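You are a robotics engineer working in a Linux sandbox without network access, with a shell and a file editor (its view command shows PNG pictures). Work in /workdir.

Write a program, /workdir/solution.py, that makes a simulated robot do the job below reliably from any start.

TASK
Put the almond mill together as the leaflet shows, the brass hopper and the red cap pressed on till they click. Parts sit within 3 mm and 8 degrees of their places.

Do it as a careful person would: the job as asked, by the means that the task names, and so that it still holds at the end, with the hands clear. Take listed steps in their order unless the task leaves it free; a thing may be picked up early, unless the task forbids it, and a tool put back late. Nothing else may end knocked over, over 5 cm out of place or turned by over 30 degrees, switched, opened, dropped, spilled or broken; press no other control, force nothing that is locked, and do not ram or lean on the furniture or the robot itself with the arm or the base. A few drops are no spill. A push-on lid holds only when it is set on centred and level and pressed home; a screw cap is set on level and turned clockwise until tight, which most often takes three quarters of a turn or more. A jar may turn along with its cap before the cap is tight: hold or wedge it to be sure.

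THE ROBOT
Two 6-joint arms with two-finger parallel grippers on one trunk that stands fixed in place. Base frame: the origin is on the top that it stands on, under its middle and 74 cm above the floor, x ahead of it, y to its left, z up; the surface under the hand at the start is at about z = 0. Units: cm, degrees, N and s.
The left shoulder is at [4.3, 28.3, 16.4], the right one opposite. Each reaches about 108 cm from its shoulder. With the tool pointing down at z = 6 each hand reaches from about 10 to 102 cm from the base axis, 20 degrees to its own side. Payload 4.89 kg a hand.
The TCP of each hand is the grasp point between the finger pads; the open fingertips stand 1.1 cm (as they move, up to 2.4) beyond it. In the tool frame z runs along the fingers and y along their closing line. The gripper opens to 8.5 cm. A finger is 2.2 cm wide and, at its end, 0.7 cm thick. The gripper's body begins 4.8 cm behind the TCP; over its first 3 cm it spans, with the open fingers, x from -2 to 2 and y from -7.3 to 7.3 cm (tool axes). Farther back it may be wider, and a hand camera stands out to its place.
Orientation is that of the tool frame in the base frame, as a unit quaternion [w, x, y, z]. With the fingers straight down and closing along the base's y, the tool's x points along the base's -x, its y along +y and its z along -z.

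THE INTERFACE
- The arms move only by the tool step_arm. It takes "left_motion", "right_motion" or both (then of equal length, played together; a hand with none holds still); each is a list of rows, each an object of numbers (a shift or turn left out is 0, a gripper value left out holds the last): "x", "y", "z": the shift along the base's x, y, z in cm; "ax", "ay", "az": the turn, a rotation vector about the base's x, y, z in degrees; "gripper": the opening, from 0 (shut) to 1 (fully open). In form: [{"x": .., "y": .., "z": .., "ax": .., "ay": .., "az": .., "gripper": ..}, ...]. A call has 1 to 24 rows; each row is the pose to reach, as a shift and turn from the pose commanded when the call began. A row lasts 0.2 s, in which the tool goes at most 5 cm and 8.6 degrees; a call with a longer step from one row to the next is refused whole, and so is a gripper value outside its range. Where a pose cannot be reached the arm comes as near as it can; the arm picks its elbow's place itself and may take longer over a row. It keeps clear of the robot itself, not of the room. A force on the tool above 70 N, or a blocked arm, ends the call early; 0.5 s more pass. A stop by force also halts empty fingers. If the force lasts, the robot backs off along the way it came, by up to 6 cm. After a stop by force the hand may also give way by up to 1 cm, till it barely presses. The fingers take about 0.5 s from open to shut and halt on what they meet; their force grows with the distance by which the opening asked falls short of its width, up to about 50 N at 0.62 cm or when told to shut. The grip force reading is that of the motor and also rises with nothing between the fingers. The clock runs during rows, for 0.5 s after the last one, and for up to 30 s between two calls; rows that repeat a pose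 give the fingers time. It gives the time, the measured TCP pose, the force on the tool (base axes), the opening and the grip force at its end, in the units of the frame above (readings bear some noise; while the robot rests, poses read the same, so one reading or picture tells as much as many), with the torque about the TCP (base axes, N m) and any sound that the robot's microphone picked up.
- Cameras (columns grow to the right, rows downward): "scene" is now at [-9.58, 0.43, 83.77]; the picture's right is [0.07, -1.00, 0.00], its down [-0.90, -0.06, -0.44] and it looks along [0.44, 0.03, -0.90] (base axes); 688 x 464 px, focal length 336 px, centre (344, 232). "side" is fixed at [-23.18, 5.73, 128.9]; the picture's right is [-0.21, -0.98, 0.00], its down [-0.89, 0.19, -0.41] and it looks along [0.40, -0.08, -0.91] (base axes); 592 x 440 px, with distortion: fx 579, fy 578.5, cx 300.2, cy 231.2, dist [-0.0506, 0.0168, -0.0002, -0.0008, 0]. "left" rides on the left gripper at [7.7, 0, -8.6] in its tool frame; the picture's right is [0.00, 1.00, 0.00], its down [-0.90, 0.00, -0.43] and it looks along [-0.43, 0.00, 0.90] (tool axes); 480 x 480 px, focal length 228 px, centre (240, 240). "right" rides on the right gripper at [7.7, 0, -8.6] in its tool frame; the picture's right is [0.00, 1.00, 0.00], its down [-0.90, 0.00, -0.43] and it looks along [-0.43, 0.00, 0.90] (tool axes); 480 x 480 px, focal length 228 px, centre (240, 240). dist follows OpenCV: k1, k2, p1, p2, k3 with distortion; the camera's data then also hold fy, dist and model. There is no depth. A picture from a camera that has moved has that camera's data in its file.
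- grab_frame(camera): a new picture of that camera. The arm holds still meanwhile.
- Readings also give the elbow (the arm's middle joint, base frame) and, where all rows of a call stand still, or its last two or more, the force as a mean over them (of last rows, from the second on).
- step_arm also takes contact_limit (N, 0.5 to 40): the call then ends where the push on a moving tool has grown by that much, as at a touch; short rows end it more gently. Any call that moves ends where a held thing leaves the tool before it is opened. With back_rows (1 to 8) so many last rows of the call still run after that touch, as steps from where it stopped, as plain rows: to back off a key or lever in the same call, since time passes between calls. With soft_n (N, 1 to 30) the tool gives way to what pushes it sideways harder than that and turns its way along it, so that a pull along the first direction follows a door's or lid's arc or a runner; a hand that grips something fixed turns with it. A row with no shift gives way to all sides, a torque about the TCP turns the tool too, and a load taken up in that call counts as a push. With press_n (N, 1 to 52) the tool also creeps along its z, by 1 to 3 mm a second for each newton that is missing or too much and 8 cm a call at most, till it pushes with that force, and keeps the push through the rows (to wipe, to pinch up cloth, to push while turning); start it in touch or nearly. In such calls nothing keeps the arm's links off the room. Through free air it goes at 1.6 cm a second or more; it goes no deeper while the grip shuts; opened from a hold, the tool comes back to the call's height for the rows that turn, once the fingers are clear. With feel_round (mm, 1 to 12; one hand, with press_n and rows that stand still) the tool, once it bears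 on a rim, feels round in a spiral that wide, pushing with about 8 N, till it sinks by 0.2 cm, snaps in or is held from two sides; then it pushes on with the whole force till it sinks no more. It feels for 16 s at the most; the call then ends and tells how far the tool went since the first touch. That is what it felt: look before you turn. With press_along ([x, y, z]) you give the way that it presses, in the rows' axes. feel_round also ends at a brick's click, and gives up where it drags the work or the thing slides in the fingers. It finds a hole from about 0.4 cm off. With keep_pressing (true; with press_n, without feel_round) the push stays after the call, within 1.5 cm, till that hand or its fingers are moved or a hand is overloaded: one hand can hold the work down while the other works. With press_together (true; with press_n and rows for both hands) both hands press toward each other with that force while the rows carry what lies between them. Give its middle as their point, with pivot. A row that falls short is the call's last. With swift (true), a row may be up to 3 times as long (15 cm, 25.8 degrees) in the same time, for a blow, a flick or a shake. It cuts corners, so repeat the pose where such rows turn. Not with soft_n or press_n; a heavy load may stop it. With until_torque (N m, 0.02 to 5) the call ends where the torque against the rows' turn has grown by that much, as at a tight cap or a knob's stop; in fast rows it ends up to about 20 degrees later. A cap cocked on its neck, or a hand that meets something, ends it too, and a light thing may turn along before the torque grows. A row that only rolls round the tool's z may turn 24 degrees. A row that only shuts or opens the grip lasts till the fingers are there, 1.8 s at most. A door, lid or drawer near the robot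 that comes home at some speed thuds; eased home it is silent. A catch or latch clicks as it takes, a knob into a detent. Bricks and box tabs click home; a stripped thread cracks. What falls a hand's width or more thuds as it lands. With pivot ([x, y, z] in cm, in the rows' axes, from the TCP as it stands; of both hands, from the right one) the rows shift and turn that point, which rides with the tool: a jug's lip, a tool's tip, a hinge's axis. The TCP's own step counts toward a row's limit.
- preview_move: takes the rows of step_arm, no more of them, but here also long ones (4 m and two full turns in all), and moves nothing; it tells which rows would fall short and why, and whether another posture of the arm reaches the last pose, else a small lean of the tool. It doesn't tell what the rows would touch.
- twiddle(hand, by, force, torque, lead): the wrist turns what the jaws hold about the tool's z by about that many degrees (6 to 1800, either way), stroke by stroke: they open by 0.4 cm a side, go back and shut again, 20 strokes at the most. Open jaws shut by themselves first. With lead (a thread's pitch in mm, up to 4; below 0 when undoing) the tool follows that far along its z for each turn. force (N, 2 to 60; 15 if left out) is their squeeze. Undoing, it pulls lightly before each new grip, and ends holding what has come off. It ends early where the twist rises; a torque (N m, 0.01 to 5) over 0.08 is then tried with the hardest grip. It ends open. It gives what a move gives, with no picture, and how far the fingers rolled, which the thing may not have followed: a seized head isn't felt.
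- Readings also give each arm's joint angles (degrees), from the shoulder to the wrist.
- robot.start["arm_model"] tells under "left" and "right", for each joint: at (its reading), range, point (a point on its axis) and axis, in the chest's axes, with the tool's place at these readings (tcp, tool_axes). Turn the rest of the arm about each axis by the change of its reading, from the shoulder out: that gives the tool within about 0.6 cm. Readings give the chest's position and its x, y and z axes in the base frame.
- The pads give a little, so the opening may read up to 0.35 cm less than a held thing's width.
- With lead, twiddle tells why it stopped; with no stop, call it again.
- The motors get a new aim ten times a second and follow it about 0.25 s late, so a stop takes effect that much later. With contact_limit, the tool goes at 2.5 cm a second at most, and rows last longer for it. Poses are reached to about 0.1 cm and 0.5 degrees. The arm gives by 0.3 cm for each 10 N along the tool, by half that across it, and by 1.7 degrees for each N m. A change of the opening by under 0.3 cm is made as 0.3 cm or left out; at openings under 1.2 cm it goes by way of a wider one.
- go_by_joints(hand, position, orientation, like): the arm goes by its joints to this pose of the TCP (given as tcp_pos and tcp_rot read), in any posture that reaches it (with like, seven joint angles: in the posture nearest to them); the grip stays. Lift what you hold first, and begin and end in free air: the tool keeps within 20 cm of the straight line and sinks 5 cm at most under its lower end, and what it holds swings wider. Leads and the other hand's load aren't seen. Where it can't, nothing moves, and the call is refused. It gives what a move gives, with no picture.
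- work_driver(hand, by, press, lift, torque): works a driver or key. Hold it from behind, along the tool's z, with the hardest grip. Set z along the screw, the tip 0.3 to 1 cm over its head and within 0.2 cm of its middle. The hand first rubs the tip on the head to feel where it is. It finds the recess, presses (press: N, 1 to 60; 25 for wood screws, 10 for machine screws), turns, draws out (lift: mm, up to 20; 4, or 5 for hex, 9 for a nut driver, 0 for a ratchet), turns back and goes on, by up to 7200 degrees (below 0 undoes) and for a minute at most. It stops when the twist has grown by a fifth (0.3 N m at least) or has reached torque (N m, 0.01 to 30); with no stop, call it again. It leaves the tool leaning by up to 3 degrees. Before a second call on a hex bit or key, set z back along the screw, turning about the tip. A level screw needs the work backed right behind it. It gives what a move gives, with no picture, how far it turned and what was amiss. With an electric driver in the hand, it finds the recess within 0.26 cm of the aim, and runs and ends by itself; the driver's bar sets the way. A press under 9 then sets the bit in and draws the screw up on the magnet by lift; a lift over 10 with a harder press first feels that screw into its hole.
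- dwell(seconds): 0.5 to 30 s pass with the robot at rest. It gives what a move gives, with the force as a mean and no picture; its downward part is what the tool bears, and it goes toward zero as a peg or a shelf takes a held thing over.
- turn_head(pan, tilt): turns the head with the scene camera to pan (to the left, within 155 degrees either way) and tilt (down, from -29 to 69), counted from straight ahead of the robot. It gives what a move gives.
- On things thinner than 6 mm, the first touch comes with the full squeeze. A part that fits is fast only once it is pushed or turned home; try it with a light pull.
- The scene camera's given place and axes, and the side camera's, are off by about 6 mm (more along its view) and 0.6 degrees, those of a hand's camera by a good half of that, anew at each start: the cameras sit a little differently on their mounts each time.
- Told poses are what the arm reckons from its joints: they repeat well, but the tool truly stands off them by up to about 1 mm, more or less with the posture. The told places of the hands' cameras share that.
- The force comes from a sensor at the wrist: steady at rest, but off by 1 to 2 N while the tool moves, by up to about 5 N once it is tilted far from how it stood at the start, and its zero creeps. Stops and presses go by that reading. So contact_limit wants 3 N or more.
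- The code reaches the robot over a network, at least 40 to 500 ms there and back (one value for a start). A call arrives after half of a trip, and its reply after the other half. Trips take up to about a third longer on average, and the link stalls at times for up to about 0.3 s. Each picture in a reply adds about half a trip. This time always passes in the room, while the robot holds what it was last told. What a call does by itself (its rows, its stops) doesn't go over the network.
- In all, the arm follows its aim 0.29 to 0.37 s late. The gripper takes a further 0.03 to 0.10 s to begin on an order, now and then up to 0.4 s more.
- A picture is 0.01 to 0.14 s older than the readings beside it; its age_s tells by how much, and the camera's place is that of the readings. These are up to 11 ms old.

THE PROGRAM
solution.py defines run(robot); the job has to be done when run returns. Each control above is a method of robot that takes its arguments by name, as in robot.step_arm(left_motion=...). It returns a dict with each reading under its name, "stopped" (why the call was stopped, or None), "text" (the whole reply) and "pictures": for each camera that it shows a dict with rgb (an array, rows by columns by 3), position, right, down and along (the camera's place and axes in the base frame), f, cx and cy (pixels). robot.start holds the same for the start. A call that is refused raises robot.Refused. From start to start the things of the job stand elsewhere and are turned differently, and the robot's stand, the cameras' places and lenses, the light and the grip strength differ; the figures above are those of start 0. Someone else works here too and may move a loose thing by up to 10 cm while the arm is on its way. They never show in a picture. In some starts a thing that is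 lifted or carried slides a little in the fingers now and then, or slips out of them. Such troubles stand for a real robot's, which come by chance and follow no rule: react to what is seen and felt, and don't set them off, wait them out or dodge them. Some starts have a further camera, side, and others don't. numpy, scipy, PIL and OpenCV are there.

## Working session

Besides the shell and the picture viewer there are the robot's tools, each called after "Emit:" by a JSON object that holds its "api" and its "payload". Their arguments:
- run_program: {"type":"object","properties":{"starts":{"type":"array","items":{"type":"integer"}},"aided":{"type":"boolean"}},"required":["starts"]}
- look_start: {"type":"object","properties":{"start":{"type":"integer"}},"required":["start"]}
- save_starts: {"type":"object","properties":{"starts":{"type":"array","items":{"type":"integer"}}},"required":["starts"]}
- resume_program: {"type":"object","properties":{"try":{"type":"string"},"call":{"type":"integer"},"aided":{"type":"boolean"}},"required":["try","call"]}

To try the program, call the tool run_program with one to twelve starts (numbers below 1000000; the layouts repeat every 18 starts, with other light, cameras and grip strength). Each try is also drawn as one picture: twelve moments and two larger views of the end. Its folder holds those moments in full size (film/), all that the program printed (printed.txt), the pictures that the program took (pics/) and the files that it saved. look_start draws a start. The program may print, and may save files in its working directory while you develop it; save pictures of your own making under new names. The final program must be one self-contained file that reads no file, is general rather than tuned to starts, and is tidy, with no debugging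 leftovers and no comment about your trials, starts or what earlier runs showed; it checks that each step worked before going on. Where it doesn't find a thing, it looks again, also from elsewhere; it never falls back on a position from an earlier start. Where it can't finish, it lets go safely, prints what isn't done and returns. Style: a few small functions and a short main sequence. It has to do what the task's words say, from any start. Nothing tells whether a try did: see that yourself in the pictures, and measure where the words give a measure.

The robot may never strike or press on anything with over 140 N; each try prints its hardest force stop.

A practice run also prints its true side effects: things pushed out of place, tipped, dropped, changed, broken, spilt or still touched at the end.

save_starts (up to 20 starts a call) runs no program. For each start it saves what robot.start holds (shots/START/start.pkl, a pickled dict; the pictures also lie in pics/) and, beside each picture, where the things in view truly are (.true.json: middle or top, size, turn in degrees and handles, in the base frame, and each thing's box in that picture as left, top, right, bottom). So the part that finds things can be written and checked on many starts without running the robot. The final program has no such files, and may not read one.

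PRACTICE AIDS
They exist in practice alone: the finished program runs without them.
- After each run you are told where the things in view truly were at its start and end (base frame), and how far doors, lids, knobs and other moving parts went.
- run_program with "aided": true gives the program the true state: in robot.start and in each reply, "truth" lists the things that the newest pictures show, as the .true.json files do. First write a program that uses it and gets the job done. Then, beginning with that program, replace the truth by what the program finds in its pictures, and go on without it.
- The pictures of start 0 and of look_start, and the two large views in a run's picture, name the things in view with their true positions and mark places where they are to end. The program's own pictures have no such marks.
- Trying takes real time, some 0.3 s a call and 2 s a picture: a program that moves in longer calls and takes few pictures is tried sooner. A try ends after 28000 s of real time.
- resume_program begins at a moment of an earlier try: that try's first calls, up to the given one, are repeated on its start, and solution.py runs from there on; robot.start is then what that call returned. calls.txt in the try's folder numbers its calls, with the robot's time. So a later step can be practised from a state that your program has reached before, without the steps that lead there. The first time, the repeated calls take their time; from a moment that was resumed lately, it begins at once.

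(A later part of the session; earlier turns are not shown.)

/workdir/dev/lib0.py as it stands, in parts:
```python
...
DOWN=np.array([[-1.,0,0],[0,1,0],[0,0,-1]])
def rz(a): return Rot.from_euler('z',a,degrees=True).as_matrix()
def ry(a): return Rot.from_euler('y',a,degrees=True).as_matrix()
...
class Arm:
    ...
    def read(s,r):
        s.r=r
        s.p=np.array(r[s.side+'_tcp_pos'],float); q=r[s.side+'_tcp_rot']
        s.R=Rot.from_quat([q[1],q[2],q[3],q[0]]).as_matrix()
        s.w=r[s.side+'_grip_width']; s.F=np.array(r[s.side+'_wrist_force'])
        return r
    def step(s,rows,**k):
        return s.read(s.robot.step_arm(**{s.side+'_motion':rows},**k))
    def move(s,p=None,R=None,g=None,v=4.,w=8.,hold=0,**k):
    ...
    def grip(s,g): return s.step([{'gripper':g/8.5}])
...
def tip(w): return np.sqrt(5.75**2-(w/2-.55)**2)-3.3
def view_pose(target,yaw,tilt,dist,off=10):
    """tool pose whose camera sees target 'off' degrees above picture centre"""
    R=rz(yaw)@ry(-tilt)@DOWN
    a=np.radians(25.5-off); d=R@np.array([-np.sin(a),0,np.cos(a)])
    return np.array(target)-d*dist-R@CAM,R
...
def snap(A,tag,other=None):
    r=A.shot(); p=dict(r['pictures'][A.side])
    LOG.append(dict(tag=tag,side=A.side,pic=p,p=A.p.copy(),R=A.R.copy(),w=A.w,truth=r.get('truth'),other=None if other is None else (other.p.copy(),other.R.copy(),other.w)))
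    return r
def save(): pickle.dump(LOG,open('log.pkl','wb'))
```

```bash
cd /workdir; cut -c1-900 runs/003_start10/printed.txt | sed 's/the force on the tool//; s/; the commanded.*//; s/(the readings.*//' | head -40; python3 -c "
import json
for s in (0,18,36,1,19,1000,54321):
    print(s,[(t['centre'],t.get('tilt')) for t in json.load(open(f'shots/{s}/pics/000_scene.true.json'))['things'][:8]])
import pickle
L=pickle.load(open('runs/003_start10/log.pkl','rb'))
print([(i,l['tag']) for i,l in enumerate(L) if i==0 or L[i-1]['tag']!=l['tag']])
"
```

```text
{'stopped': None, 'text': "left hand would fall short: row 1, 2 (row 1: the arm would meet the robot's body; short by 21.2 cm and 0.0 degrees; another posture of the arm reaches the last pose)", 'left hand would fall short': "row 1, 2 (row 1: the arm would meet the robot's body; short by 21.2 cm and 0.0 degrees; another posture of the arm reaches the last pose)", 'truth': [{'name': 'mill foot', 'centre': [41.5, 0.2, 1.4], 'size': [12.0, 12.0, 2.7], 'yaw': -178.0, 'tilt': 0, 'foot_top_z': [0.0, 2.7]}, {'name': 'catch cup', 'centre': [42.7, 31.4, 3.8], 'size': [5.8, 5.8, 5.5], 'yaw': -152.0, 'tilt': 0, 'foot_top_z': [1.0, 6.5]}, {'name': 'burr housing', 'centre': [26.6, 23.6, 2.3], 'size': [5.8, 5.8, 2.5], 'yaw': -165.0, 'tilt': 0, 'foot_top_z': [1.0, 3.5]}, {'name': 'ring burr', 'centre': [35.0, 12.9, 2.1], 'size': [3.7, 4.3, 2.2], 'yaw': -54.0, 'tilt': 0, 'foot_top_z': [1.0, 3.2]}, {'nam
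{'stopped': None, 'text': 'every row is in reach', 'every row is in reach': '', 'truth': [{'name': 'mill foot', 'centre': [41.5, 0.2, 1.4], 'size': [12.0, 12.0, 2.7], 'yaw': -178.0, 'tilt': 0, 'foot_top_z': [0.0, 2.7]}, {'name': 'catch cup', 'centre': [42.7, 31.4, 3.8], 'size': [5.8, 5.8, 5.5], 'yaw': -152.0, 'tilt': 0, 'foot_top_z': [1.0, 6.5]}, {'name': 'burr housing', 'centre': [26.6, 23.6, 2.3], 'size': [5.8, 5.8, 2.5], 'yaw': -165.0, 'tilt': 0, 'foot_top_z': [1.0, 3.5]}, {'name': 'ring burr', 'centre': [35.0, 12.9, 2.1], 'size': [3.7, 4.3, 2.2], 'yaw': -54.0, 'tilt': 0, 'foot_top_z': [1.0, 3.2]}, {'name': 'burr spindle', 'centre': [41.5, 19.2, 6.6], 'size': [2.4, 2.4, 10.8], 'yaw': -79.0, 'tilt': 0, 'foot_top_z': [1.2, 12.0]}, {'name': 'hopper lid', 'centre': [37.0, -28.2, 2.0], 'size': [5.7, 5.7, 2.0], 'yaw': -173.0, 'tilt': 0, 'foot_top_z': [1.0, 3.0]}, {'name': 'mill crank', 'cen
burr spindle width 0.99 46.0 [0.         0.02       0.06804315] [-0.6  0.8  4.1]
0.99 [ 0.1  0.6 -0.7]
catch cup width 6.84 42.0 [0.         0.         0.17785671] [-0.6  0.1  5.8]
6.81 [ 0.2  0.5 -0.9]
STOP stopped in row 1 (left hand):  changed by as much as was asked
STOP stopped in row 1 (left hand):  changed by as much as was asked
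burr housing width 5.76 44.9 [ 0.05       -0.08        3.16785671] [-5.1 -2.2 27.3]
5.76 [ 0.2 -0.1 -1.1]
STOP stopped in row 5 (left hand):  passed its limit at 85 N 
STOP stopped in row 1 (left hand):  changed by as much as was asked
STOP stopped in row 1 (left hand):  changed by as much as was asked
ring burr width 3.72 45.2 [ 0.01       -0.05        3.39111596] [-2.9  2.3 13.4]
3.72 [ 0.4  0.5 -1. ]
STOP stopped in row 5 (left hand):  passed its limit at 115 N 
STOP stopped in row 1 (left hand):  changed by as much as was asked
hopper width 6.69 42.2 [-0.02        0.04        0.05996205] [-0.2  0.1  1.2]
6.69 [-0.1  0.3 -1.5]
STOP stopped in row 4 (right hand):  passed its limit at 70 N 
STOP stopped in row 1 (right hand):  changed by as much as was asked
hopper lid width 2.16 45.4 [0.09       0.         4.63236426] [-1.9  0.1 10.8]
2.16 [ 0.   0.  -0.6]
STOP stopped in row 5 (right hand):  passed its limit at 173 N 
STOP stopped in row 1 (right hand):  changed by as much as was asked
STOP stopped in row 4 (right hand):  passed its limit at 129 N 
STOP stopped in row 1 (right hand):  changed by as much as was asked
mill crank width 1.2 46.1 [ 0.06      -0.06       4.7297826] [-0.5  0.2  6.3]
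1.2 [ 0.3  0.3 -0.1]
STOP stopped in row 4 (right hand):  passed its limit at 158 N 
STOP stopped in row 1 (right hand):  changed by as much as was asked
STOP stopped in row 1 (right hand):  changed by as much as was asked
wooden grip width 2.52 43.7 [0.03       0.03       2.99087713] [ 0.5 -0.9  8.6]
2.52 [-0.4  0.2  0.1]
STOP stopped in row 5 (right hand):  passed its limit at 70 N 
STOP stopped in row 1 (right hand):  changed by as much as was asked
STOP stopped in row 3 (right hand):  changed by as much as was asked
STOP stopped in row 1 (right hand):  changed by as much as was asked
spindle cap width 1.56 45.6 [0.11       0.08       4.25933794] [-0.2  1.6 12.7]
1.53 [-0.4 -0.4  0.2]
0 [([26.8, 6.3, 1.4], 0), ([29.0, 24.7, 3.8], 0), ([19.1, 19.9, 2.2], 17), ([42.4, 27.7, 2.1], 0), ([37.3, 24.8, 6.6], 0), ([26.2, -9.9, 2.0], 0), ([21.0, -28.4, 2.4], 10), ([25.7, -18.8, 2.8], 0)]
18 [([26.8, 6.3, 1.4], 0), ([29.0, 24.7, 3.8], 0), ([19.1, 19.9, 2.2], 17), ([42.4, 27.7, 2.1], 0), ([37.3, 24.8, 6.6], 0), ([26.2, -9.9, 2.0], 0), ([21.0, -28.4, 2.4], 10), ([25.7, -18.8, 2.8], 0)]
36 [([26.8, 6.3, 1.4], 0), ([29.0, 24.7, 3.8], 0), ([19.1, 19.9, 2.2], 17), ([42.4, 27.7, 2.1], 0), ([37.3, 24.8, 6.6], 0), ([26.2, -9.9, 2.0], 0), ([21.0, -28.4, 2.4], 10), ([25.7, -18.8, 2.8], 0)]
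1 [([40.5, 2.3, 1.4], 0), ([39.5, 32.3, 3.8], 0), ([36.2, 15.8, 2.3], 0), ([23.5, 28.9, 1.8], 22), ([43.3, 19.5, 6.6], 0), ([24.5, -22.4, 1.8], 21), ([34.5, -11.4, 2.1], 0), ([20.0, -16.0, 1.8], 169)]
19 [([40.5, 2.3, 1.4], 0), ([39.5, 32.3, 3.8], 0), ([36.2, 15.8, 2.3], 0), ([23.5, 28.9, 1.8], 22), ([43.3, 19.5, 6.6], 0), ([24.5, -22.4, 1.8], 21), ([34.5, -11.4, 2.1], 0), ([20.0, -16.0, 1.8], 169)]
1000 [([41.5, 0.2, 1.4], 0), ([42.7, 31.4, 3.8], 0), ([26.6, 23.6, 2.3], 0), ([35.0, 12.9, 2.1], 0), ([41.5, 19.2, 6.6], 0), ([37.0, -28.2, 2.0], 0), ([48.7, -27.7, 2.1], 0), ([35.7, -14.9, 2.8], 0)]
54321 [([37.0, -11.1, 1.4], 0), ([32.6, 20.6, 3.8], 0), ([27.9, 11.2, 2.3], 0), ([27.2, 2.2, 1.7], 18), ([36.5, 10.1, 6.6], 0), ([21.8, -23.5, 2.0], 0), ([23.5, -35.0, 2.5], 6), ([47.9, -41.4, 1.2], 84)]
[(0, 'cal'), (7, 'burr spindle'), (10, 'burr spindle pre'), (11, 'burr spindle held'), (12, 'burr spindle shown'), (15, 'catch cup'), (18, 'catch cup pre'), (19, 'catch cup held'), (20, 'catch cup shown'), (23, 'burr housing'), (26, 'burr housing pre'), (27, 'burr housing held'), (28, 'burr housing shown'), (31, 'ring burr'), (34, 'ring burr pre'), (35, 'ring burr held'), (36, 'ring burr shown'), (39, 'cal'), (46, 'hopper'), (49, 'hopper pre'), (50, 'hopper held'), (51, 'hopper shown'), (54, 'hopper lid'), (57, 'hopper lid pre'), (58, 'hopper lid held'), (59, 'hopper lid shown'), (62, 'mill crank'), (65, 'mill crank pre'), (66, 'mill crank held'), (67, 'mill crank shown'), (70, 'wooden grip'), (73, 'wooden grip pre'), (74, 'wooden grip held'), (75, 'wooden grip shown'), (78, 'spindle cap'), (81, 'spindle cap pre'), (82, 'spindle cap held'), (83, 'spindle cap shown')]
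```

```bash
cd /workdir; cat > dev/lm.py <<'E'
import pickle,sys,numpy as np,cv2
def tile(ims,cols,out):
    h,w=ims[0].shape[:2]; M=np.zeros((h*((len(ims)+cols-1)//cols),w*cols,3),np.uint8)
    for k,i in enumerate(ims): M[k//cols*h:k//cols*h+i.shape[0],k%cols*w:k%cols*w+i.shape[1]]=i
    cv2.imwrite(out,M[...,::-1])
def lab(im,t):
    im=np.ascontiguousarray(im); cv2.putText(im,str(t),(2,12),0,.42,(255,255,0),1,cv2.LINE_AA); return im
def gam(im,g=.7): return (255*(im/255.)**g).astype(np.uint8)
E
cd dev; python3 -c "
from lm import *
L=pickle.load(open('../runs/003_start10/log.pkl','rb'))
ims=[]
for i in (12,20,28,36,51,59,67,75,83):
    for j in (0,2):
        s=130 if i in(12,51,67) else 90 if i<30 else 70
        c=L[i+j]; R=c['other'][1]; P=c['other'][0]+R[:,2]*({12:6,20:0,51:0}.get(i,2)); p=c['pic']; d=P-p['position']; u=int(240+228*d@p['right']/(d@p['along'])); v=int(240+228*d@p['down']/(d@p['along']))
        im=cv2.getRectSubPix(p['rgb'],(int(s*1.6),)*2,(u,v))
        ims.append(lab(gam(cv2.resize(im[::-1,::-1],(320,320),interpolation=cv2.INTER_CUBIC)),i+j))
tile(ims,6,'../pics/a.png')"
```

```text
(no output)
```

View /workdir/pics/a.png

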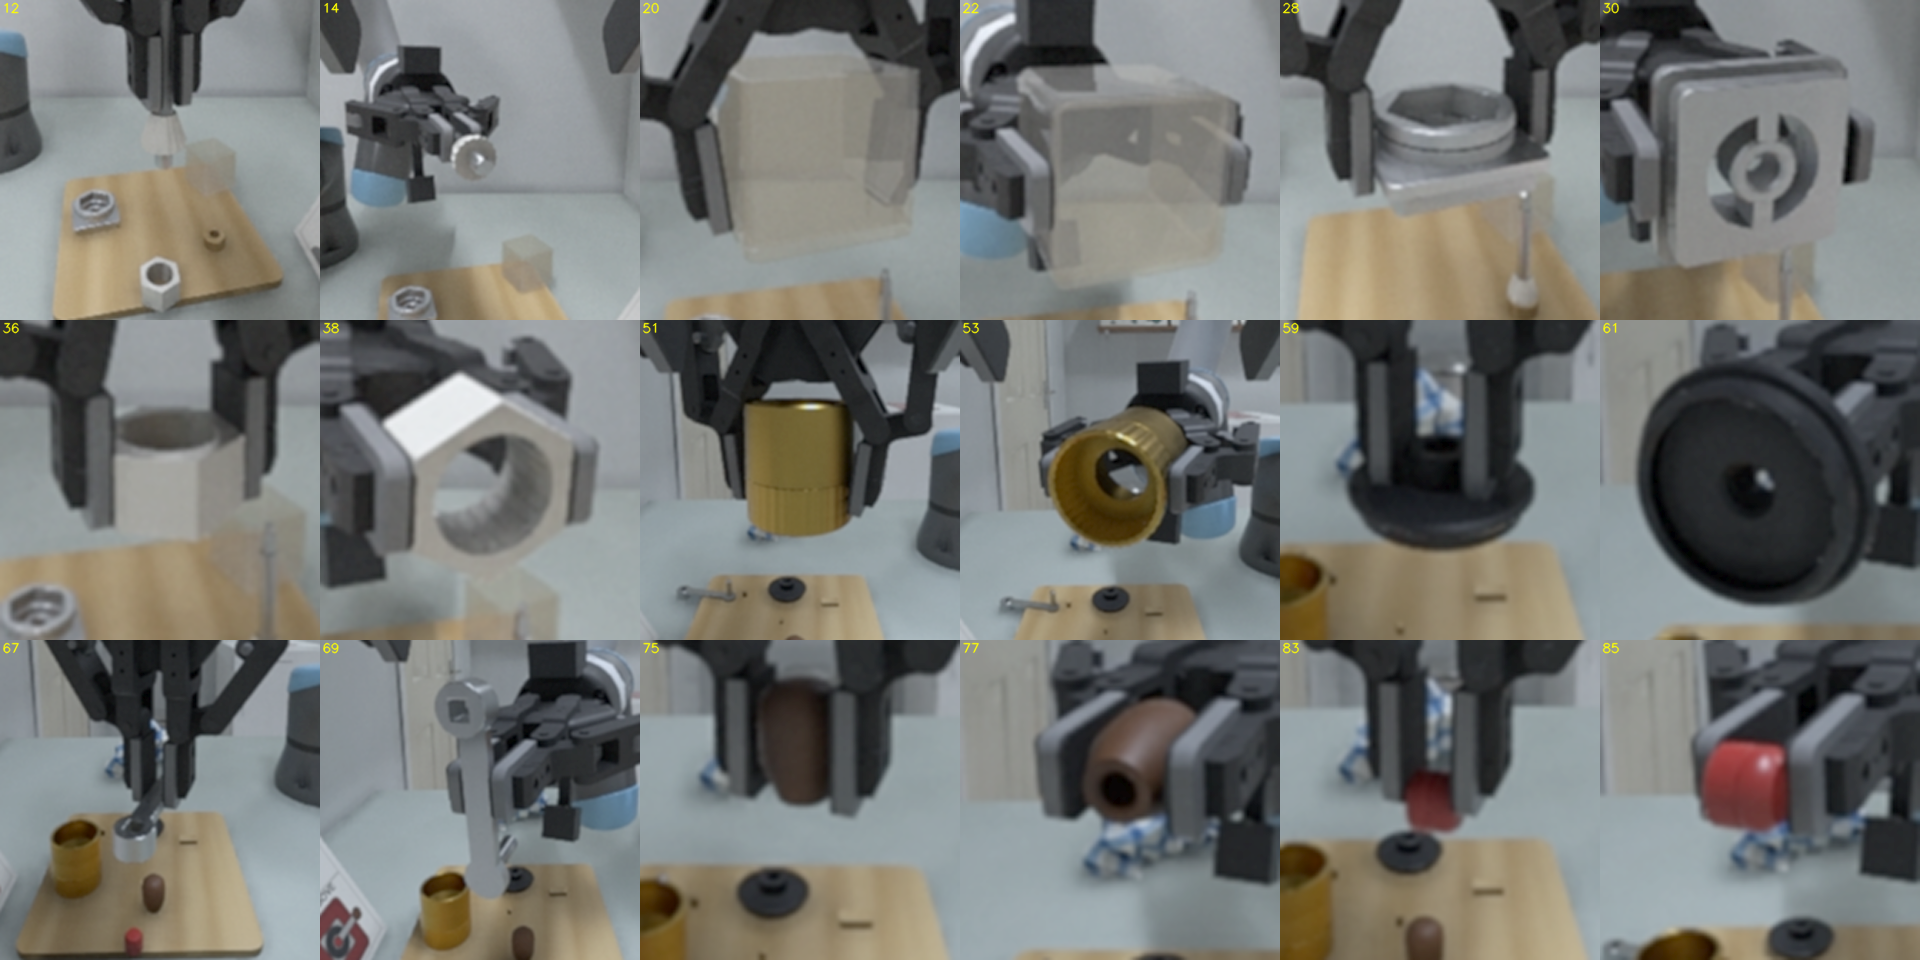

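```bash
cd /workdir/dev; cat > cal0.py <<'E'
from lm import *
from scipy.optimize import least_squares
from scipy.spatial.transform import Rotation as Rot
L=pickle.load(open('../runs/003_start10/log.pkl','rb'))
sift=cv2.SIFT_create(contrastThreshold=.015,enable_precise_upscale=True)
np.set_printoptions(precision=3,suppress=True,linewidth=150)
for side in ('left','right'):
    V=[l for l in L if l['side']==side and l['tag']=='cal']
    for l in V[:3]:
        p=l['pic']; C=np.c_[p['right'],p['down'],p['along']]; print(l['R'].T@(p['position']-l['p']),(l['R'].T@C).ravel(),p['age_s'])
    K=[]
    for l in V:
        g=cv2.cvtColor(l['pic']['rgb'],cv2.COLOR_RGB2GRAY); m=np.full(g.shape,255,np.uint8); m[270:,:165]=0;m[270:,300:]=0;m[390:]=0
        k,d=sift.detectAndCompute(g,m); K.append((np.array([x.pt for x in k]),d))
    M=[]
    for i in range(len(V)):
        for j in range(i):
            for a,b in cv2.BFMatcher().knnMatch(K[i][1],K[j][1],2):
                if a.distance<.75*b.distance: M.append([i,j,*K[i][0][a.queryIdx],*K[j][0][a.trainIdx]])
    M=np.array(M); I=M[:,0].astype(int);J=M[:,1].astype(int)
    P=np.array([l['pic']['position'] for l in V]); C=np.array([np.c_[l['pic']['right'],l['pic']['down'],l['pic']['along']] for l in V])
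    def res(x):
        x=np.r_[x,np.zeros(10-len(x))]
        p=P+C@x[:3]; c=C@Rot.from_rotvec(x[3:6],degrees=True).as_matrix(); f=228.4+x[6]
        def ray(i,uv):
            n=(uv-239.5-x[8:10])/f; n=n*(1+x[7]*(n**2).sum(1))[:,None]
            return np.einsum('nij,nj->ni',c[i],np.c_[n,np.ones(len(n))])
        a=ray(I,M[:,2:4]);b=ray(J,M[:,4:6]);t=p[I]-p[J]
        ea=np.einsum('nji,nj->ni',c[I],np.cross(t,b));eb=np.einsum('nji,nj->ni',c[J],np.cross(t,a))
        return f*(a*np.cross(t,b)).sum(1)/np.sqrt((ea[:,:2]**2).sum(1)+(eb[:,:2]**2).sum(1))
    for n in (6,7,8,10):
        r=least_squares(res,np.zeros(n),loss='cauchy',f_scale=2); r=least_squares(res,r.x,loss='cauchy',f_scale=.3)
        e=res(r.x); print(side,len(M),(abs(e)<1).sum(),np.median(abs(e[abs(e)<1])),r.x,'+-',.25*np.sqrt(np.diag(np.linalg.inv(r.jac.T@r.jac))))
E
python3 cal0.py
```

```text
[ 7.622 -0.055 -8.675] [ 0.    -0.902 -0.432  1.     0.    -0.     0.    -0.432  0.902] 0.032
[ 7.602 -0.072 -8.674] [ 0.002 -0.902 -0.431  1.     0.001  0.003 -0.002 -0.431  0.902] 0.016
[ 7.559 -0.029 -8.631] [-0.001 -0.903 -0.429  1.    -0.002  0.002 -0.002 -0.429  0.903] 0.019
left 1701 1055 0.2061220093073462 [ 0.118 -0.116 -0.741  0.154 -0.165  0.354] +- [0.013 0.015 0.025 0.026 0.031 0.026]
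left 1701 1054 0.20200996904629925 [ 0.126 -0.114 -0.676  0.18  -0.189  0.37  -0.508] +- [0.013 0.014 0.04  0.027 0.03  0.027 0.25 ]
left 1701 1055 0.20225248930711298 [ 0.119 -0.109 -0.743  0.186 -0.173  0.365 -0.1   -0.002] +- [0.014 0.015 0.051 0.031 0.031 0.027 0.31  0.001]
left 1701 1054 0.20793107683534706 [ 0.135 -0.097 -0.738  0.176 -0.105  0.353 -0.189 -0.003  0.457  0.149] +- [0.014 0.016 0.053 0.054 0.036 0.027 0.316 0.001 0.105 0.257]
[ 7.687  0.068 -8.455] [-0.    -0.902 -0.431  1.    -0.001  0.001 -0.001 -0.431  0.902] 0.04
[ 7.667  0.067 -8.45 ] [ 0.001 -0.902 -0.431  1.     0.     0.002 -0.001 -0.431  0.902] 0.043
[ 7.662  0.086 -8.459] [-0.001 -0.902 -0.432  1.    -0.001  0.    -0.001 -0.432  0.902] 0.047
right 1552 893 0.2175524448597167 [ 0.194  0.223 -0.118 -0.191  0.104 -0.005] +- [0.007 0.015 0.027 0.023 0.02  0.029]
right 1552 893 0.2140127727028819 [ 0.21   0.204 -0.255 -0.277  0.055  0.017  1.044] +- [0.013 0.015 0.041 0.019 0.033 0.03  0.286]
right 1552 893 0.21424563010440112 [ 0.205  0.202 -0.129 -0.276  0.068  0.013  0.236  0.003] +- [0.011 0.018 0.056 0.034 0.029 0.029 0.367 0.001]
right 1552 891 0.2101609429898585 [ 0.196  0.212 -0.234 -0.053 -0.013 -0.006  0.199 -0.001 -0.489 -1.169] +- [0.009 0.017 0.055 0.063 0.033 0.028 0.371 0.002 0.132 0.281]
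```

```bash
cd /workdir/dev; cat > ortho.py <<'E'
from lm import *
from scipy.spatial.transform import Rotation as Rot
L=pickle.load(open('../runs/003_start10/log.pkl','rb'))
ims=[]
T={t['name']:t for l in L[:46] for t in l['truth']}
for i,n,s in ((7,'burr spindle',140),(9,'burr spindle',140),(15,'catch cup',160),(16,'catch cup',160),(23,'burr housing',130),(24,'burr housing',130),(31,'ring burr',100),(46,'hopper',130),(55,'hopper lid',130),(62,'mill crank',160),(64,'mill crank',160),(79,'spindle cap',70)):
    c=L[i]; P=np.array([t for t in c['truth'] if t['name']==n][0]['centre']); p=c['pic']; d=P-p['position']; u=int(240+228*d@p['right']/(d@p['along'])); v=int(240+228*d@p['down']/(d@p['along']))
    ims.append(lab(gam(cv2.resize(cv2.getRectSubPix(p['rgb'],(s,s),(u,v))[::-1,::-1],(400,400),interpolation=cv2.INTER_CUBIC),.85),i))
tile(ims,4,'../pics/a.png')
E
python3 ortho.py
```

```text
(no output)
```

View /workdir/pics/a.png

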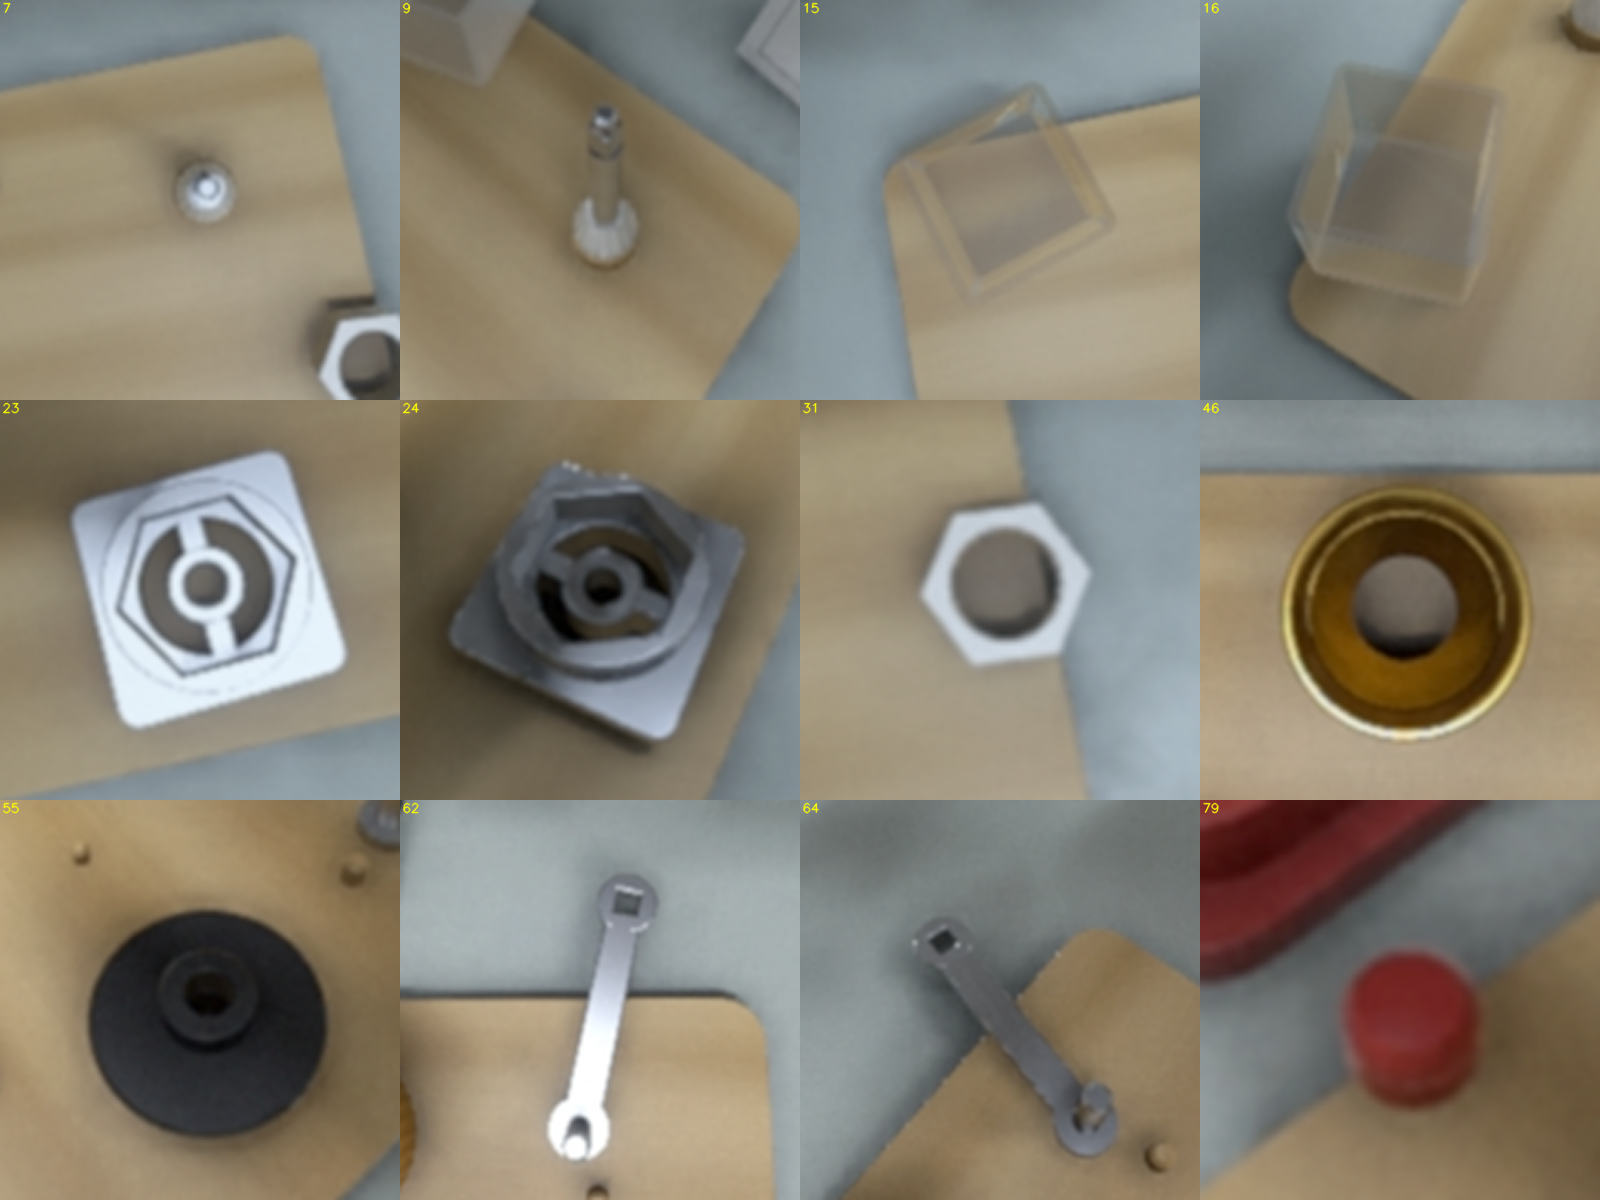

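```bash
mkdir -p /workdir/src; cd /workdir/src; cat > a_geometry.py <<'E'
"""Assemble the almond mill in the leaflet's order.

Every part has a small solid model. Its edges are fitted to the hand cameras' pictures to find the
part on the bench, in the fingers and on the mill. Units: cm, degrees, N. Poses are 4x4 matrices.
"""
import itertools

import cv2
import numpy as np
from scipy.spatial.transform import Rotation

UP = np.array([0.0, 0.0, 1.0])


# ---------------------------------------------------------------- poses

def shift(x=0.0, y=0.0, z=0.0):
    pose = np.eye(4)
    pose[:3, 3] = x, y, z
    return pose


def turn(x=0.0, y=0.0, z=0.0):
    pose = np.eye(4)
    pose[:3, :3] = cv2.Rodrigues(np.radians(np.array([x, y, z], float)))[0]
    return pose


def inverse(pose):
    return np.linalg.inv(pose)


def apply(pose, points):
    return np.asarray(points) @ pose[:3, :3].T + pose[:3, 3]


def unit(vectors):
    return vectors / (np.linalg.norm(vectors, axis=-1, keepdims=True) + 1e-12)


def nudged(pose, step):
    """The pose shifted by step[:3] and turned about its own origin by step[3:], in outer axes."""
    result = turn(*step[3:]) @ pose
    result[:3, 3] = pose[:3, 3] + step[:3]
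    return result


def step_between(start, end):
    rotation = Rotation.from_matrix(end[:3, :3] @ start[:3, :3].T)
    return np.r_[end[:3, 3] - start[:3, 3], rotation.as_rotvec(degrees=True)]


def distance(a, b):
    return np.linalg.norm(a[:3, 3] - b[:3, 3])


def tilt_of(pose):
    return np.degrees(np.arccos(np.clip(pose[2, 2], -1, 1)))


def levelled(pose):
    """The pose turned the shortest way until its z points up."""
    return nudged(pose, np.r_[0, 0, 0, unit(np.cross(pose[:3, 2], UP) + [1e-9, 0, 0]) * tilt_of(pose)])


def yaw_of(pose):
    level = levelled(pose)
    return np.degrees(np.arctan2(level[1, 0], level[0, 0]))


def wrap(angle, period=360):
    return (angle + period / 2) % period - period / 2


# ---------------------------------------------------------------- solid models

def resample(line, spacing):
    """Evenly spaced points of a polyline, with its direction at each."""
    steps = np.diff(line, axis=0)
    run = np.r_[0, np.cumsum(np.linalg.norm(steps, axis=1))]
    count = max(1, round(run[-1] / spacing))
    at = (np.arange(count) + 0.5) * run[-1] / count
    index = np.searchsorted(run, at) - 1
    directions = unit(steps[index])
    return line[index] + directions * (at - run[index])[:, None], directions


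class Solid:
    """An upright rectangular core, or a hexagon, grown by the radii of a (z, radius) profile."""
    AZIMUTHS = np.radians(np.arange(2.5, 360, 5))
    NORMALS = np.c_[np.cos(AZIMUTHS), np.sin(AZIMUTHS)]

    def __init__(self, *profile, core=(0, 0), at=(0, 0), hexagon=False, cut=False):
        self.profile = np.array(profile, float)
        self.core, self.at, self.hexagon, self.cut = core, at, hexagon, cut

    def depth(self, points):
        """How far the points lie inside; below zero outside."""
        x = np.abs(points[..., 0] - self.at[0]) - self.core[0]
        y = np.abs(points[..., 1] - self.at[1]) - self.core[1]
        if self.hexagon:
            radius = np.maximum(x, 0.5 * x + 0.866 * y)
        else:
            radius = np.sqrt(np.maximum(x, 0) ** 2 + np.maximum(y, 0) ** 2) + np.minimum(np.maximum(x, y), 0)
        z, (heights, radii) = points[..., 2], self.profile.T
        return np.minimum(np.interp(z, heights, radii) - radius, np.minimum(z - heights[0], heights[-1] - z))

    def ring(self, z, radius):
        if self.hexagon:
            corner = (self.AZIMUTHS // (np.pi / 3) + 0.5) * np.pi / 3
            flat = np.c_[np.cos(corner), np.sin(corner)] * radius / 0.866
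        else:
            flat = np.sign(self.NORMALS) * self.core + radius * self.NORMALS
        return np.c_[flat + self.at, np.full(len(flat), z)]

    def creases(self, spacing):
        """Rows of point and direction along the rims."""
        slopes = unit(np.diff(self.profile, axis=0))
        sharp = np.r_[True, (slopes[1:] * slopes[:-1]).sum(1) < 0.8, True]
        rings = [self.ring(*node) for node in self.profile[sharp]]
        return np.vstack([np.hstack(resample(np.vstack([ring, ring[:1]]), spacing)) for ring in rings])

    def wall(self, spacing):
        """Rows of point and outward normal on the side wall."""
        return np.vstack([np.c_[self.ring(*node), self.NORMALS * dz, np.full(len(self.NORMALS), -dr)]
                          for node, (dz, dr) in zip(*resample(self.profile, spacing))])


def disc(z0, z1, radius, **options):
    return Solid((z0, radius), (z1, radius), **options)


def block(z0, z1, half_x, half_y, corner=0.01, **options):
    return disc(z0, z1, corner, core=(half_x - corner, half_y - corner), **options)


class Shape:
    """Solids added and cut in turn, with the edges that a camera can see of them."""

    def __init__(self, *solids, spacing=0.3, clear=False):
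        self.solids, self.clear, self.seen = solids, clear, {}
        creases = np.vstack([solid.creases(spacing) for solid in solids])
        angles = np.radians(np.arange(15, 360, 30))[:, None, None]
        around = np.cos(angles) * np.cross(creases[:, 3:], UP) + np.sin(angles) * UP
        self.creases = creases[(self.depth(creases[:, :3] + 0.02 * around) > 0).sum(0) % 6 != 0]
        wall = np.vstack([solid.wall(spacing) for solid in solids if not solid.cut])
        self.wall = wall[np.abs(self.depth(wall[:, :3])) < 0.01]
        self.points = np.vstack([self.creases[:, :3], self.wall[::5, :3]])
        self.low, self.high = self.points.min(0), self.points.max(0)
        self.middle, self.size = (self.low + self.high) / 2, np.linalg.norm(self.high - self.low)
        scatter = np.random.default_rng(0).uniform(self.low, self.high, (4000, 3))
        self.body = scatter[self.depth(scatter) > 0.06][:40]

    def depth(self, points):
        depth = self.solids[0].depth(points)
        for solid in self.solids[1:]:
            depth = np.minimum(depth, -solid.depth(points)) if solid.cut else np.maximum(depth, solid.depth(points))
        return depth

    def hides(self, points, eye):
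        """Which of the points this shape hides from the eye (all in the shape's frame)."""
        hidden = np.zeros(len(points), bool)
        rays = unit(eye - points)
        nearest = ((self.middle - points) * rays).sum(1)
        near = np.linalg.norm(points + rays * nearest[:, None] - self.middle, axis=1) < self.size / 2
        if near.any() and not self.clear:
            run = np.maximum(nearest[near] + np.linspace(-0.5, 0.5, 48)[:, None] * self.size, 0.1)
            hidden[near] = self.depth(points[near] + run[..., None] * rays[near]).max(0) > 0.012
        return hidden

    def edges(self, eye):
        """Points and directions of the rims and outlines seen from the eye."""
        rays = unit(eye - self.wall[:, :3])
        grazing = np.abs((rays * self.wall[:, 3:]).sum(1)) < 0.044 * np.hypot(rays[:, 0], rays[:, 1]) + 0.004
        outline = np.c_[self.wall[grazing, :3], unit(np.cross(self.wall[grazing, 3:], rays[grazing]))]
        edges = np.vstack([self.creases, outline])
        edges = edges[~self.hides(edges[:, :3], eye)]
        return edges[:, :3], edges[:, 3:]

    def sketch(self, eye):
        """A few of the edges, remembered for each rough place of the eye."""
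        key = tuple(np.round(unit(eye - self.middle) * 5))
        if key not in self.seen:
            points, directions = self.edges(self.middle + unit(np.array(key)) * (16 + self.size))
            chosen = np.linspace(0, len(points) - 1, 80).astype(int)
            self.seen[key] = points[chosen], directions[chosen]
        return self.seen[key]
E
cd ../dev; cat > vz.py <<'E'
from lm import *
import sys; sys.path.insert(0,'../src')
from a_geometry import *
np.set_printoptions(precision=2,suppress=True,linewidth=150)
CAL={'left':[.118,-.116,-.741,.154,-.165,.354],'right':[.194,.223,-.118,-.191,.104,0]}
def cam(l,cal=None):
    p=l['pic']; T=np.eye(4); T[:3,:3]=np.c_[p['right'],p['down'],p['along']]; T[:3,3]=p['position']; c=(cal or CAL)[l['side']]
    return T@shift(*c[:3])@turn(*c[3:])
def proj(C,P):
    q=apply(inverse(C),P); return q[...,:2]/q[...,2:]*228.4+239.5
def plane(l,T,xr,yr,s=60,cal=None,g=.75):
    """rectified picture of plane z=0 of frame T, with grid ticks"""
    X,Y=np.meshgrid(np.arange(xr[0],xr[1],1/s),np.arange(yr[1],yr[0],-1/s))
    uv=proj(cam(l,cal),apply(T,np.dstack([X,Y,0*X]))).astype(np.float32)
    im=gam(cv2.remap(l['pic']['rgb'],uv[...,0],uv[...,1],cv2.INTER_CUBIC),g).copy()
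    for x in np.arange(np.ceil(xr[0]*2)/2,xr[1],.5):
        for y in np.arange(np.ceil(yr[0]*2)/2,yr[1],.5):
            cv2.circle(im,(round((x-xr[0])*s),round((yr[1]-y)*s)),1,(0,255,0) if x%1==0 and y%1==0 else (0,120,255),-1)
    for x in range(int(np.ceil(xr[0])),int(xr[1])+1): cv2.putText(im,str(x),(round((x-xr[0])*s)-4,im.shape[0]-3),0,.4,(255,255,0))
    for y in range(int(np.ceil(yr[0])),int(yr[1])+1): cv2.putText(im,str(y),(2,round((yr[1]-y)*s)+4),0,.4,(255,255,0))
    return im
def sideplane(l,origin,axis,cal=None):
    e=cam(l,cal)[:3,3]-origin; x=unit(np.cross(axis,e)); T=np.eye(4); T[:3,:3]=np.c_[x,axis,np.cross(x,axis)]; T[:3,3]=origin
    print('elev',np.degrees(np.arcsin(unit(e)@axis)).round(),'dist',np.linalg.norm(e).round(1))
    return T
E
python3 - <<'E'
from vz import *
L=pickle.load(open('../runs/003_start10/log.pkl','rb'))
ims=[plane(L[23],shift(26.6,23.6,3.5)@turn(z=-165),(-4,4),(-4,4)),plane(L[23],shift(26.6,23.6,2.2)@turn(z=-165),(-4,4),(-4,4)),plane(L[1],shift(41.5,.2,2.7)@turn(z=-178),(-8,8),(-8,8),30),plane(L[62],shift(48.7,-27.7,1.4)@turn(z=167),(-5,5),(-5,5),48)]
for i in (12,28,59,75):
    p,R,w=L[i]['other']; k=6 if i==12 else 4 if i<70 else 3
    ims.append(plane(L[i],sideplane(L[i],p,-R[:,2]),(-k,k),(-k-1,k-1),240/k))
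tile(ims,4,'../pics/a.png')
E
```

```text
elev 14.0 dist 17.9
elev 22.0 dist 18.9
elev 21.0 dist 19.4
elev 21.0 dist 19.5
```

View /workdir/pics/a.png

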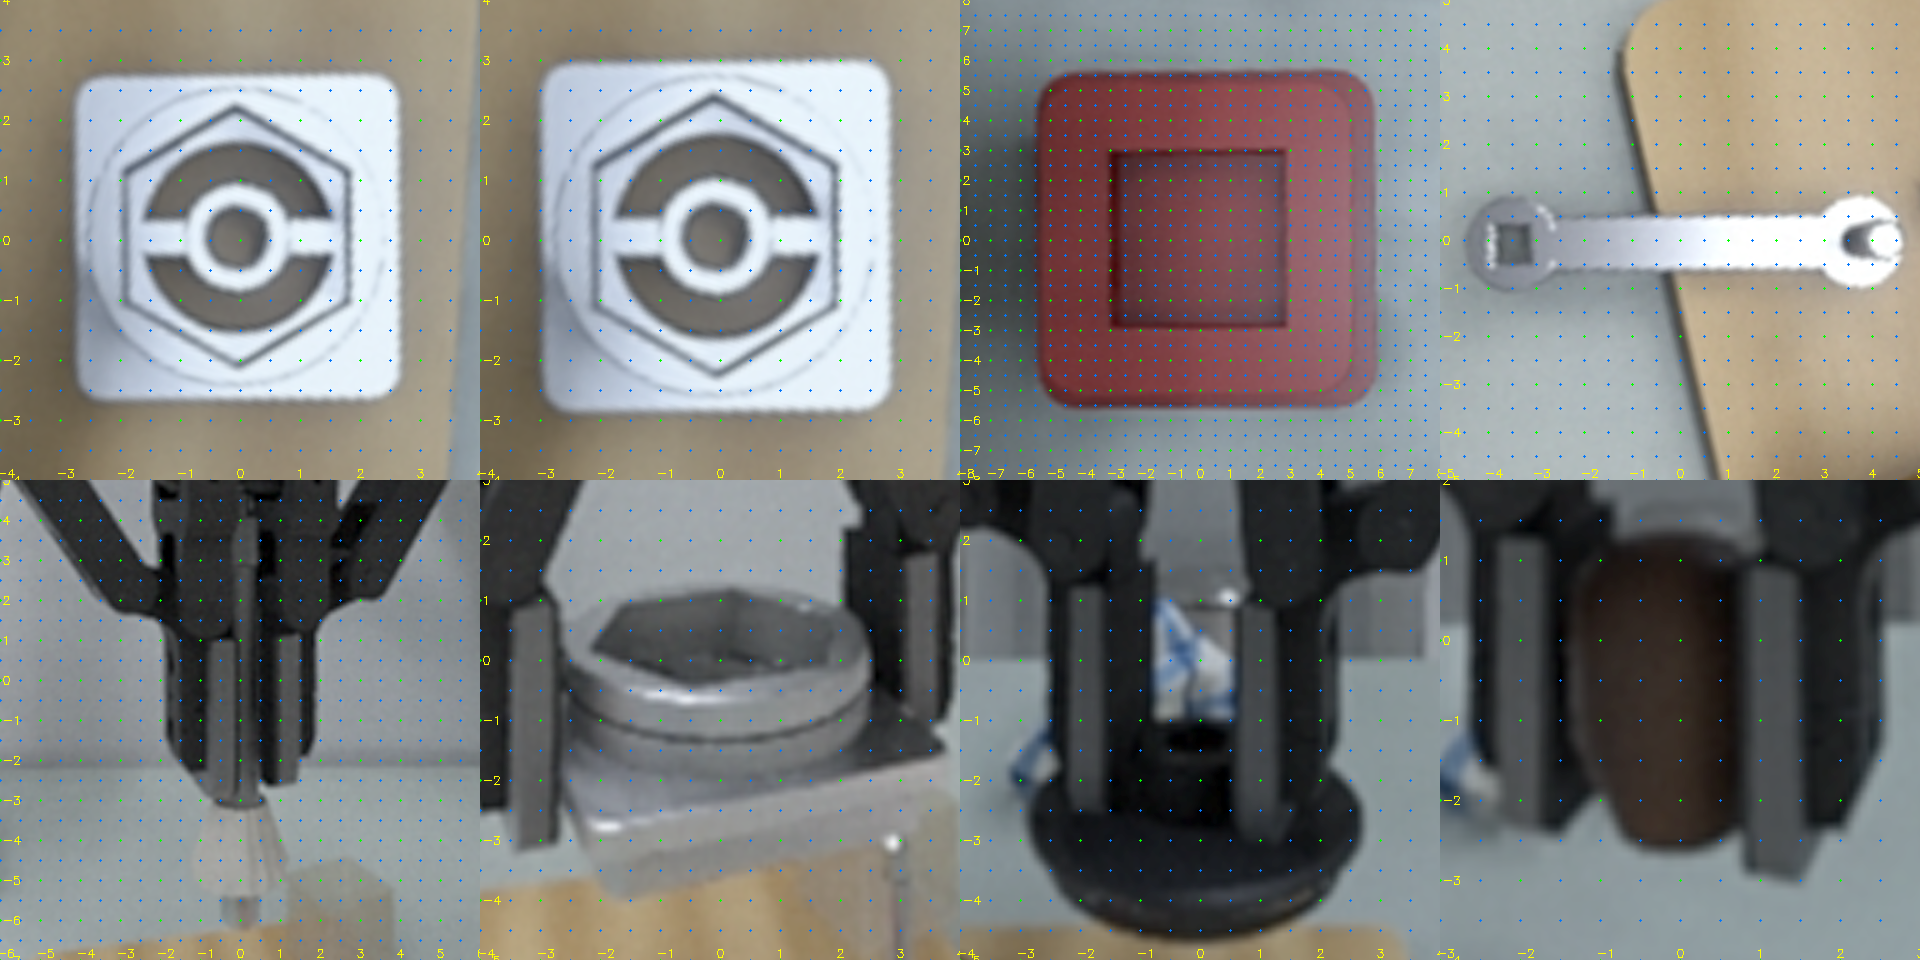

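```bash
cd /workdir; cat dev/lib0.py > solution.py; cat >> solution.py <<'E'
import time
def wrap(a,m): return (a+m/2)%m-m/2
STD=('stopped','text','clock','truth','pictures','chest position','chest axes','head pan, tilt')
def say(t,A):
    print(t,A.r['clock'],A.p.round(2),A.F,A.w,A.r['stopped'],{k:v for k,v in A.r.items() if k not in STD and not k.startswith(('left_','right_')) and 'joints allow' not in k})
def run(robot):
  try:
    L=Arm(robot,'left'); Rr=Arm(robot,'right')
    T={t['name']:t for t in robot.start['truth']}
    def upd(r):
        for t in r['truth']: T[t['name']]=t
    Rr.move([35,-35,30],DOWN); say('moved',Rr)
    for k in range(3): Rr.read(robot.dwell(seconds=.5)); print(Rr.p,Rr.r['right_tcp_rot'])
    for k in range(3): Rr.move([35,-35,30],DOWN); print(Rr.p,Rr.r['right_tcp_rot'])
    L.move([35,35,30],DOWN)
    for A,O,sg,names in ((L,Rr,1,['catch cup','burr housing','ring burr','burr spindle']),(Rr,L,-1,['hopper','hopper lid','mill crank','spindle cap','wooden grip'])):
        for yaw,tilt,dist,off in ((0,-15,26,0),(-45,20,28,10),(-100,0,26,20),(45,0,26,25),(0,25,30,25)):
            A.move(*view_pose(T['mill foot']['centre']+np.array([0,0,0 if sg>0 else 8]),yaw*sg,tilt,dist,off),hold=2); upd(snap(A,'cal'))
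        A.move([35,25*sg,25],DOWN)
        for n in names:
            t=T[n]; p=np.array(t['centre'])
            sym={'catch cup':90,'burr housing':90,'ring burr':60,'burr spindle':90,'mill crank':180}.get(n)
            yaw=wrap(t['yaw']+(30 if n=='ring burr' else 0),sym) if sym else 0
            w,zt,zb={'burr spindle':(1,8,7.1),'catch cup':(5.8,4,2.7),'burr housing':(5.8,1.6,6.7),'ring burr':(3.7,2.35,8.4),'hopper':(5.7,4.5,8.4),'hopper lid':(2.2,2.1,17),'mill crank':(1.2,1.12,17),'wooden grip':(2.6,2.4,18.5),'spindle cap':(1.8,1.4,17)}[n]
            A.move([p[0],p[1],19],rz(yaw)@DOWN,g=min(8.5,w+2.5)); g=np.array([p[0],p[1],zt+tip(w)]); Rg=rz(yaw)@DOWN
            A.move([p[0],p[1],t['foot_top_z'][1]+3.5],Rg,hold=1);A.move(g,Rg,contact_limit=5); r=A.grip(0); say(n+' grip',A)
            A.move([p[0],p[1],24],Rg,hold=1); snap(A,n+' held')
            H=np.array([30,10*sg,30.])
            O.move(*view_pose(H,90*sg,62,15,12),hold=1)
            for tl in (10,35,100):
                R=rz(-90*sg)@ry(-tl)@DOWN
                d=(g[2]-p[2]) if n!='burr spindle' or tl==10 else g[2]-2.5
                A.move(H-R[:,2]*d,R,hold=3); snap(O,n+' shown',A)
            f=np.array(T['mill foot']['centre'])
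            O.move(*view_pose([f[0],f[1],zb+1],70*sg,55,23,15),hold=1)
            fy=T['mill foot']['yaw']
            tgt={'catch cup':'mill foot','burr housing':'catch cup','ring burr':'burr housing','burr spindle':'burr housing','hopper':'burr housing'}.get(n,'burr spindle')
            ty=T[tgt]['yaw'] if n!='burr spindle' else fy
            y2=wrap(ty+(30 if n=='ring burr' else 0),min(sym,90)) if sym else 0
            R=rz(y2)@DOWN; drop=g[2]-t['foot_top_z'][0]
            def goal():
                c=np.array(T[tgt]['centre'])
                if n=='mill crank': return c+rz(y2-yaw+t['yaw'])@[3.55,0,0]
                if n=='wooden grip': return T['mill crank']['centre']+rz(T['mill crank']['yaw'])@[3.65,0,0]
                return c
            c=goal(); A.move([c[0],c[1],max(26,zb+drop+6)],R); A.move([c[0],c[1],zb+drop+1.5],R,hold=2,**(dict(contact_limit=5) if n=='hopper' else {})); upd(snap(A,n+' hover')); upd(snap(O,n+' hoverO',A))
            print(T[n],T[tgt])
            e=goal()-T[n]['centre']; e[2]=0
            A.move(A.p+e,R); A.move(A.p-[0,0,5],R,contact_limit=4); say('touch',A)
            t0=time.time()
            A.step([{}]*2,press_n=45 if n in('hopper','spindle cap') else 8,feel_round=4); say('feel',A); print('real',time.time()-t0)
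            A.move(A.p-[0,0,3],contact_limit=4); say('touch',A)
            upd(snap(O,n+' in',A))
            A.grip(min(8.5,w+1.5)); A.move(A.p+[0,0,5],hold=2); upd(snap(A,n+' done')); upd(snap(O,n+' doneO',A)); print(T[n])
            A.move([A.p[0],A.p[1],26]); A.move([35,15*sg,26],DOWN,g=8.5)
            O.move([35,-25*sg,30])
        O.move([35,-35*sg,30],DOWN); A.move([35,35*sg,30],DOWN)
  finally: save()
E
python3 - <<'E'
import cv2,numpy as np,glob
for s in (0,10,1000):
  for c in ('left','right'):
    g=cv2.imread(f'shots/{s}/pics/000_{c}.png',0).astype(np.float32); G=lambda s:np.hypot(*np.gradient(cv2.GaussianBlur(g,(0,0),s)))[270:400]
    m=G(2)>np.percentile(G(2),97); print(s,c,np.percentile(G(.3)[m],80)/G(2)[m].mean(),g.mean())
E
```

```text
0 left 3.5063236 96.12418
0 right 3.0692377 92.56826
10 left 2.5241563 89.65349
10 right 2.5616322 91.47872
1000 left 4.5204477 78.22
1000 right 4.0006747 89.45563
```

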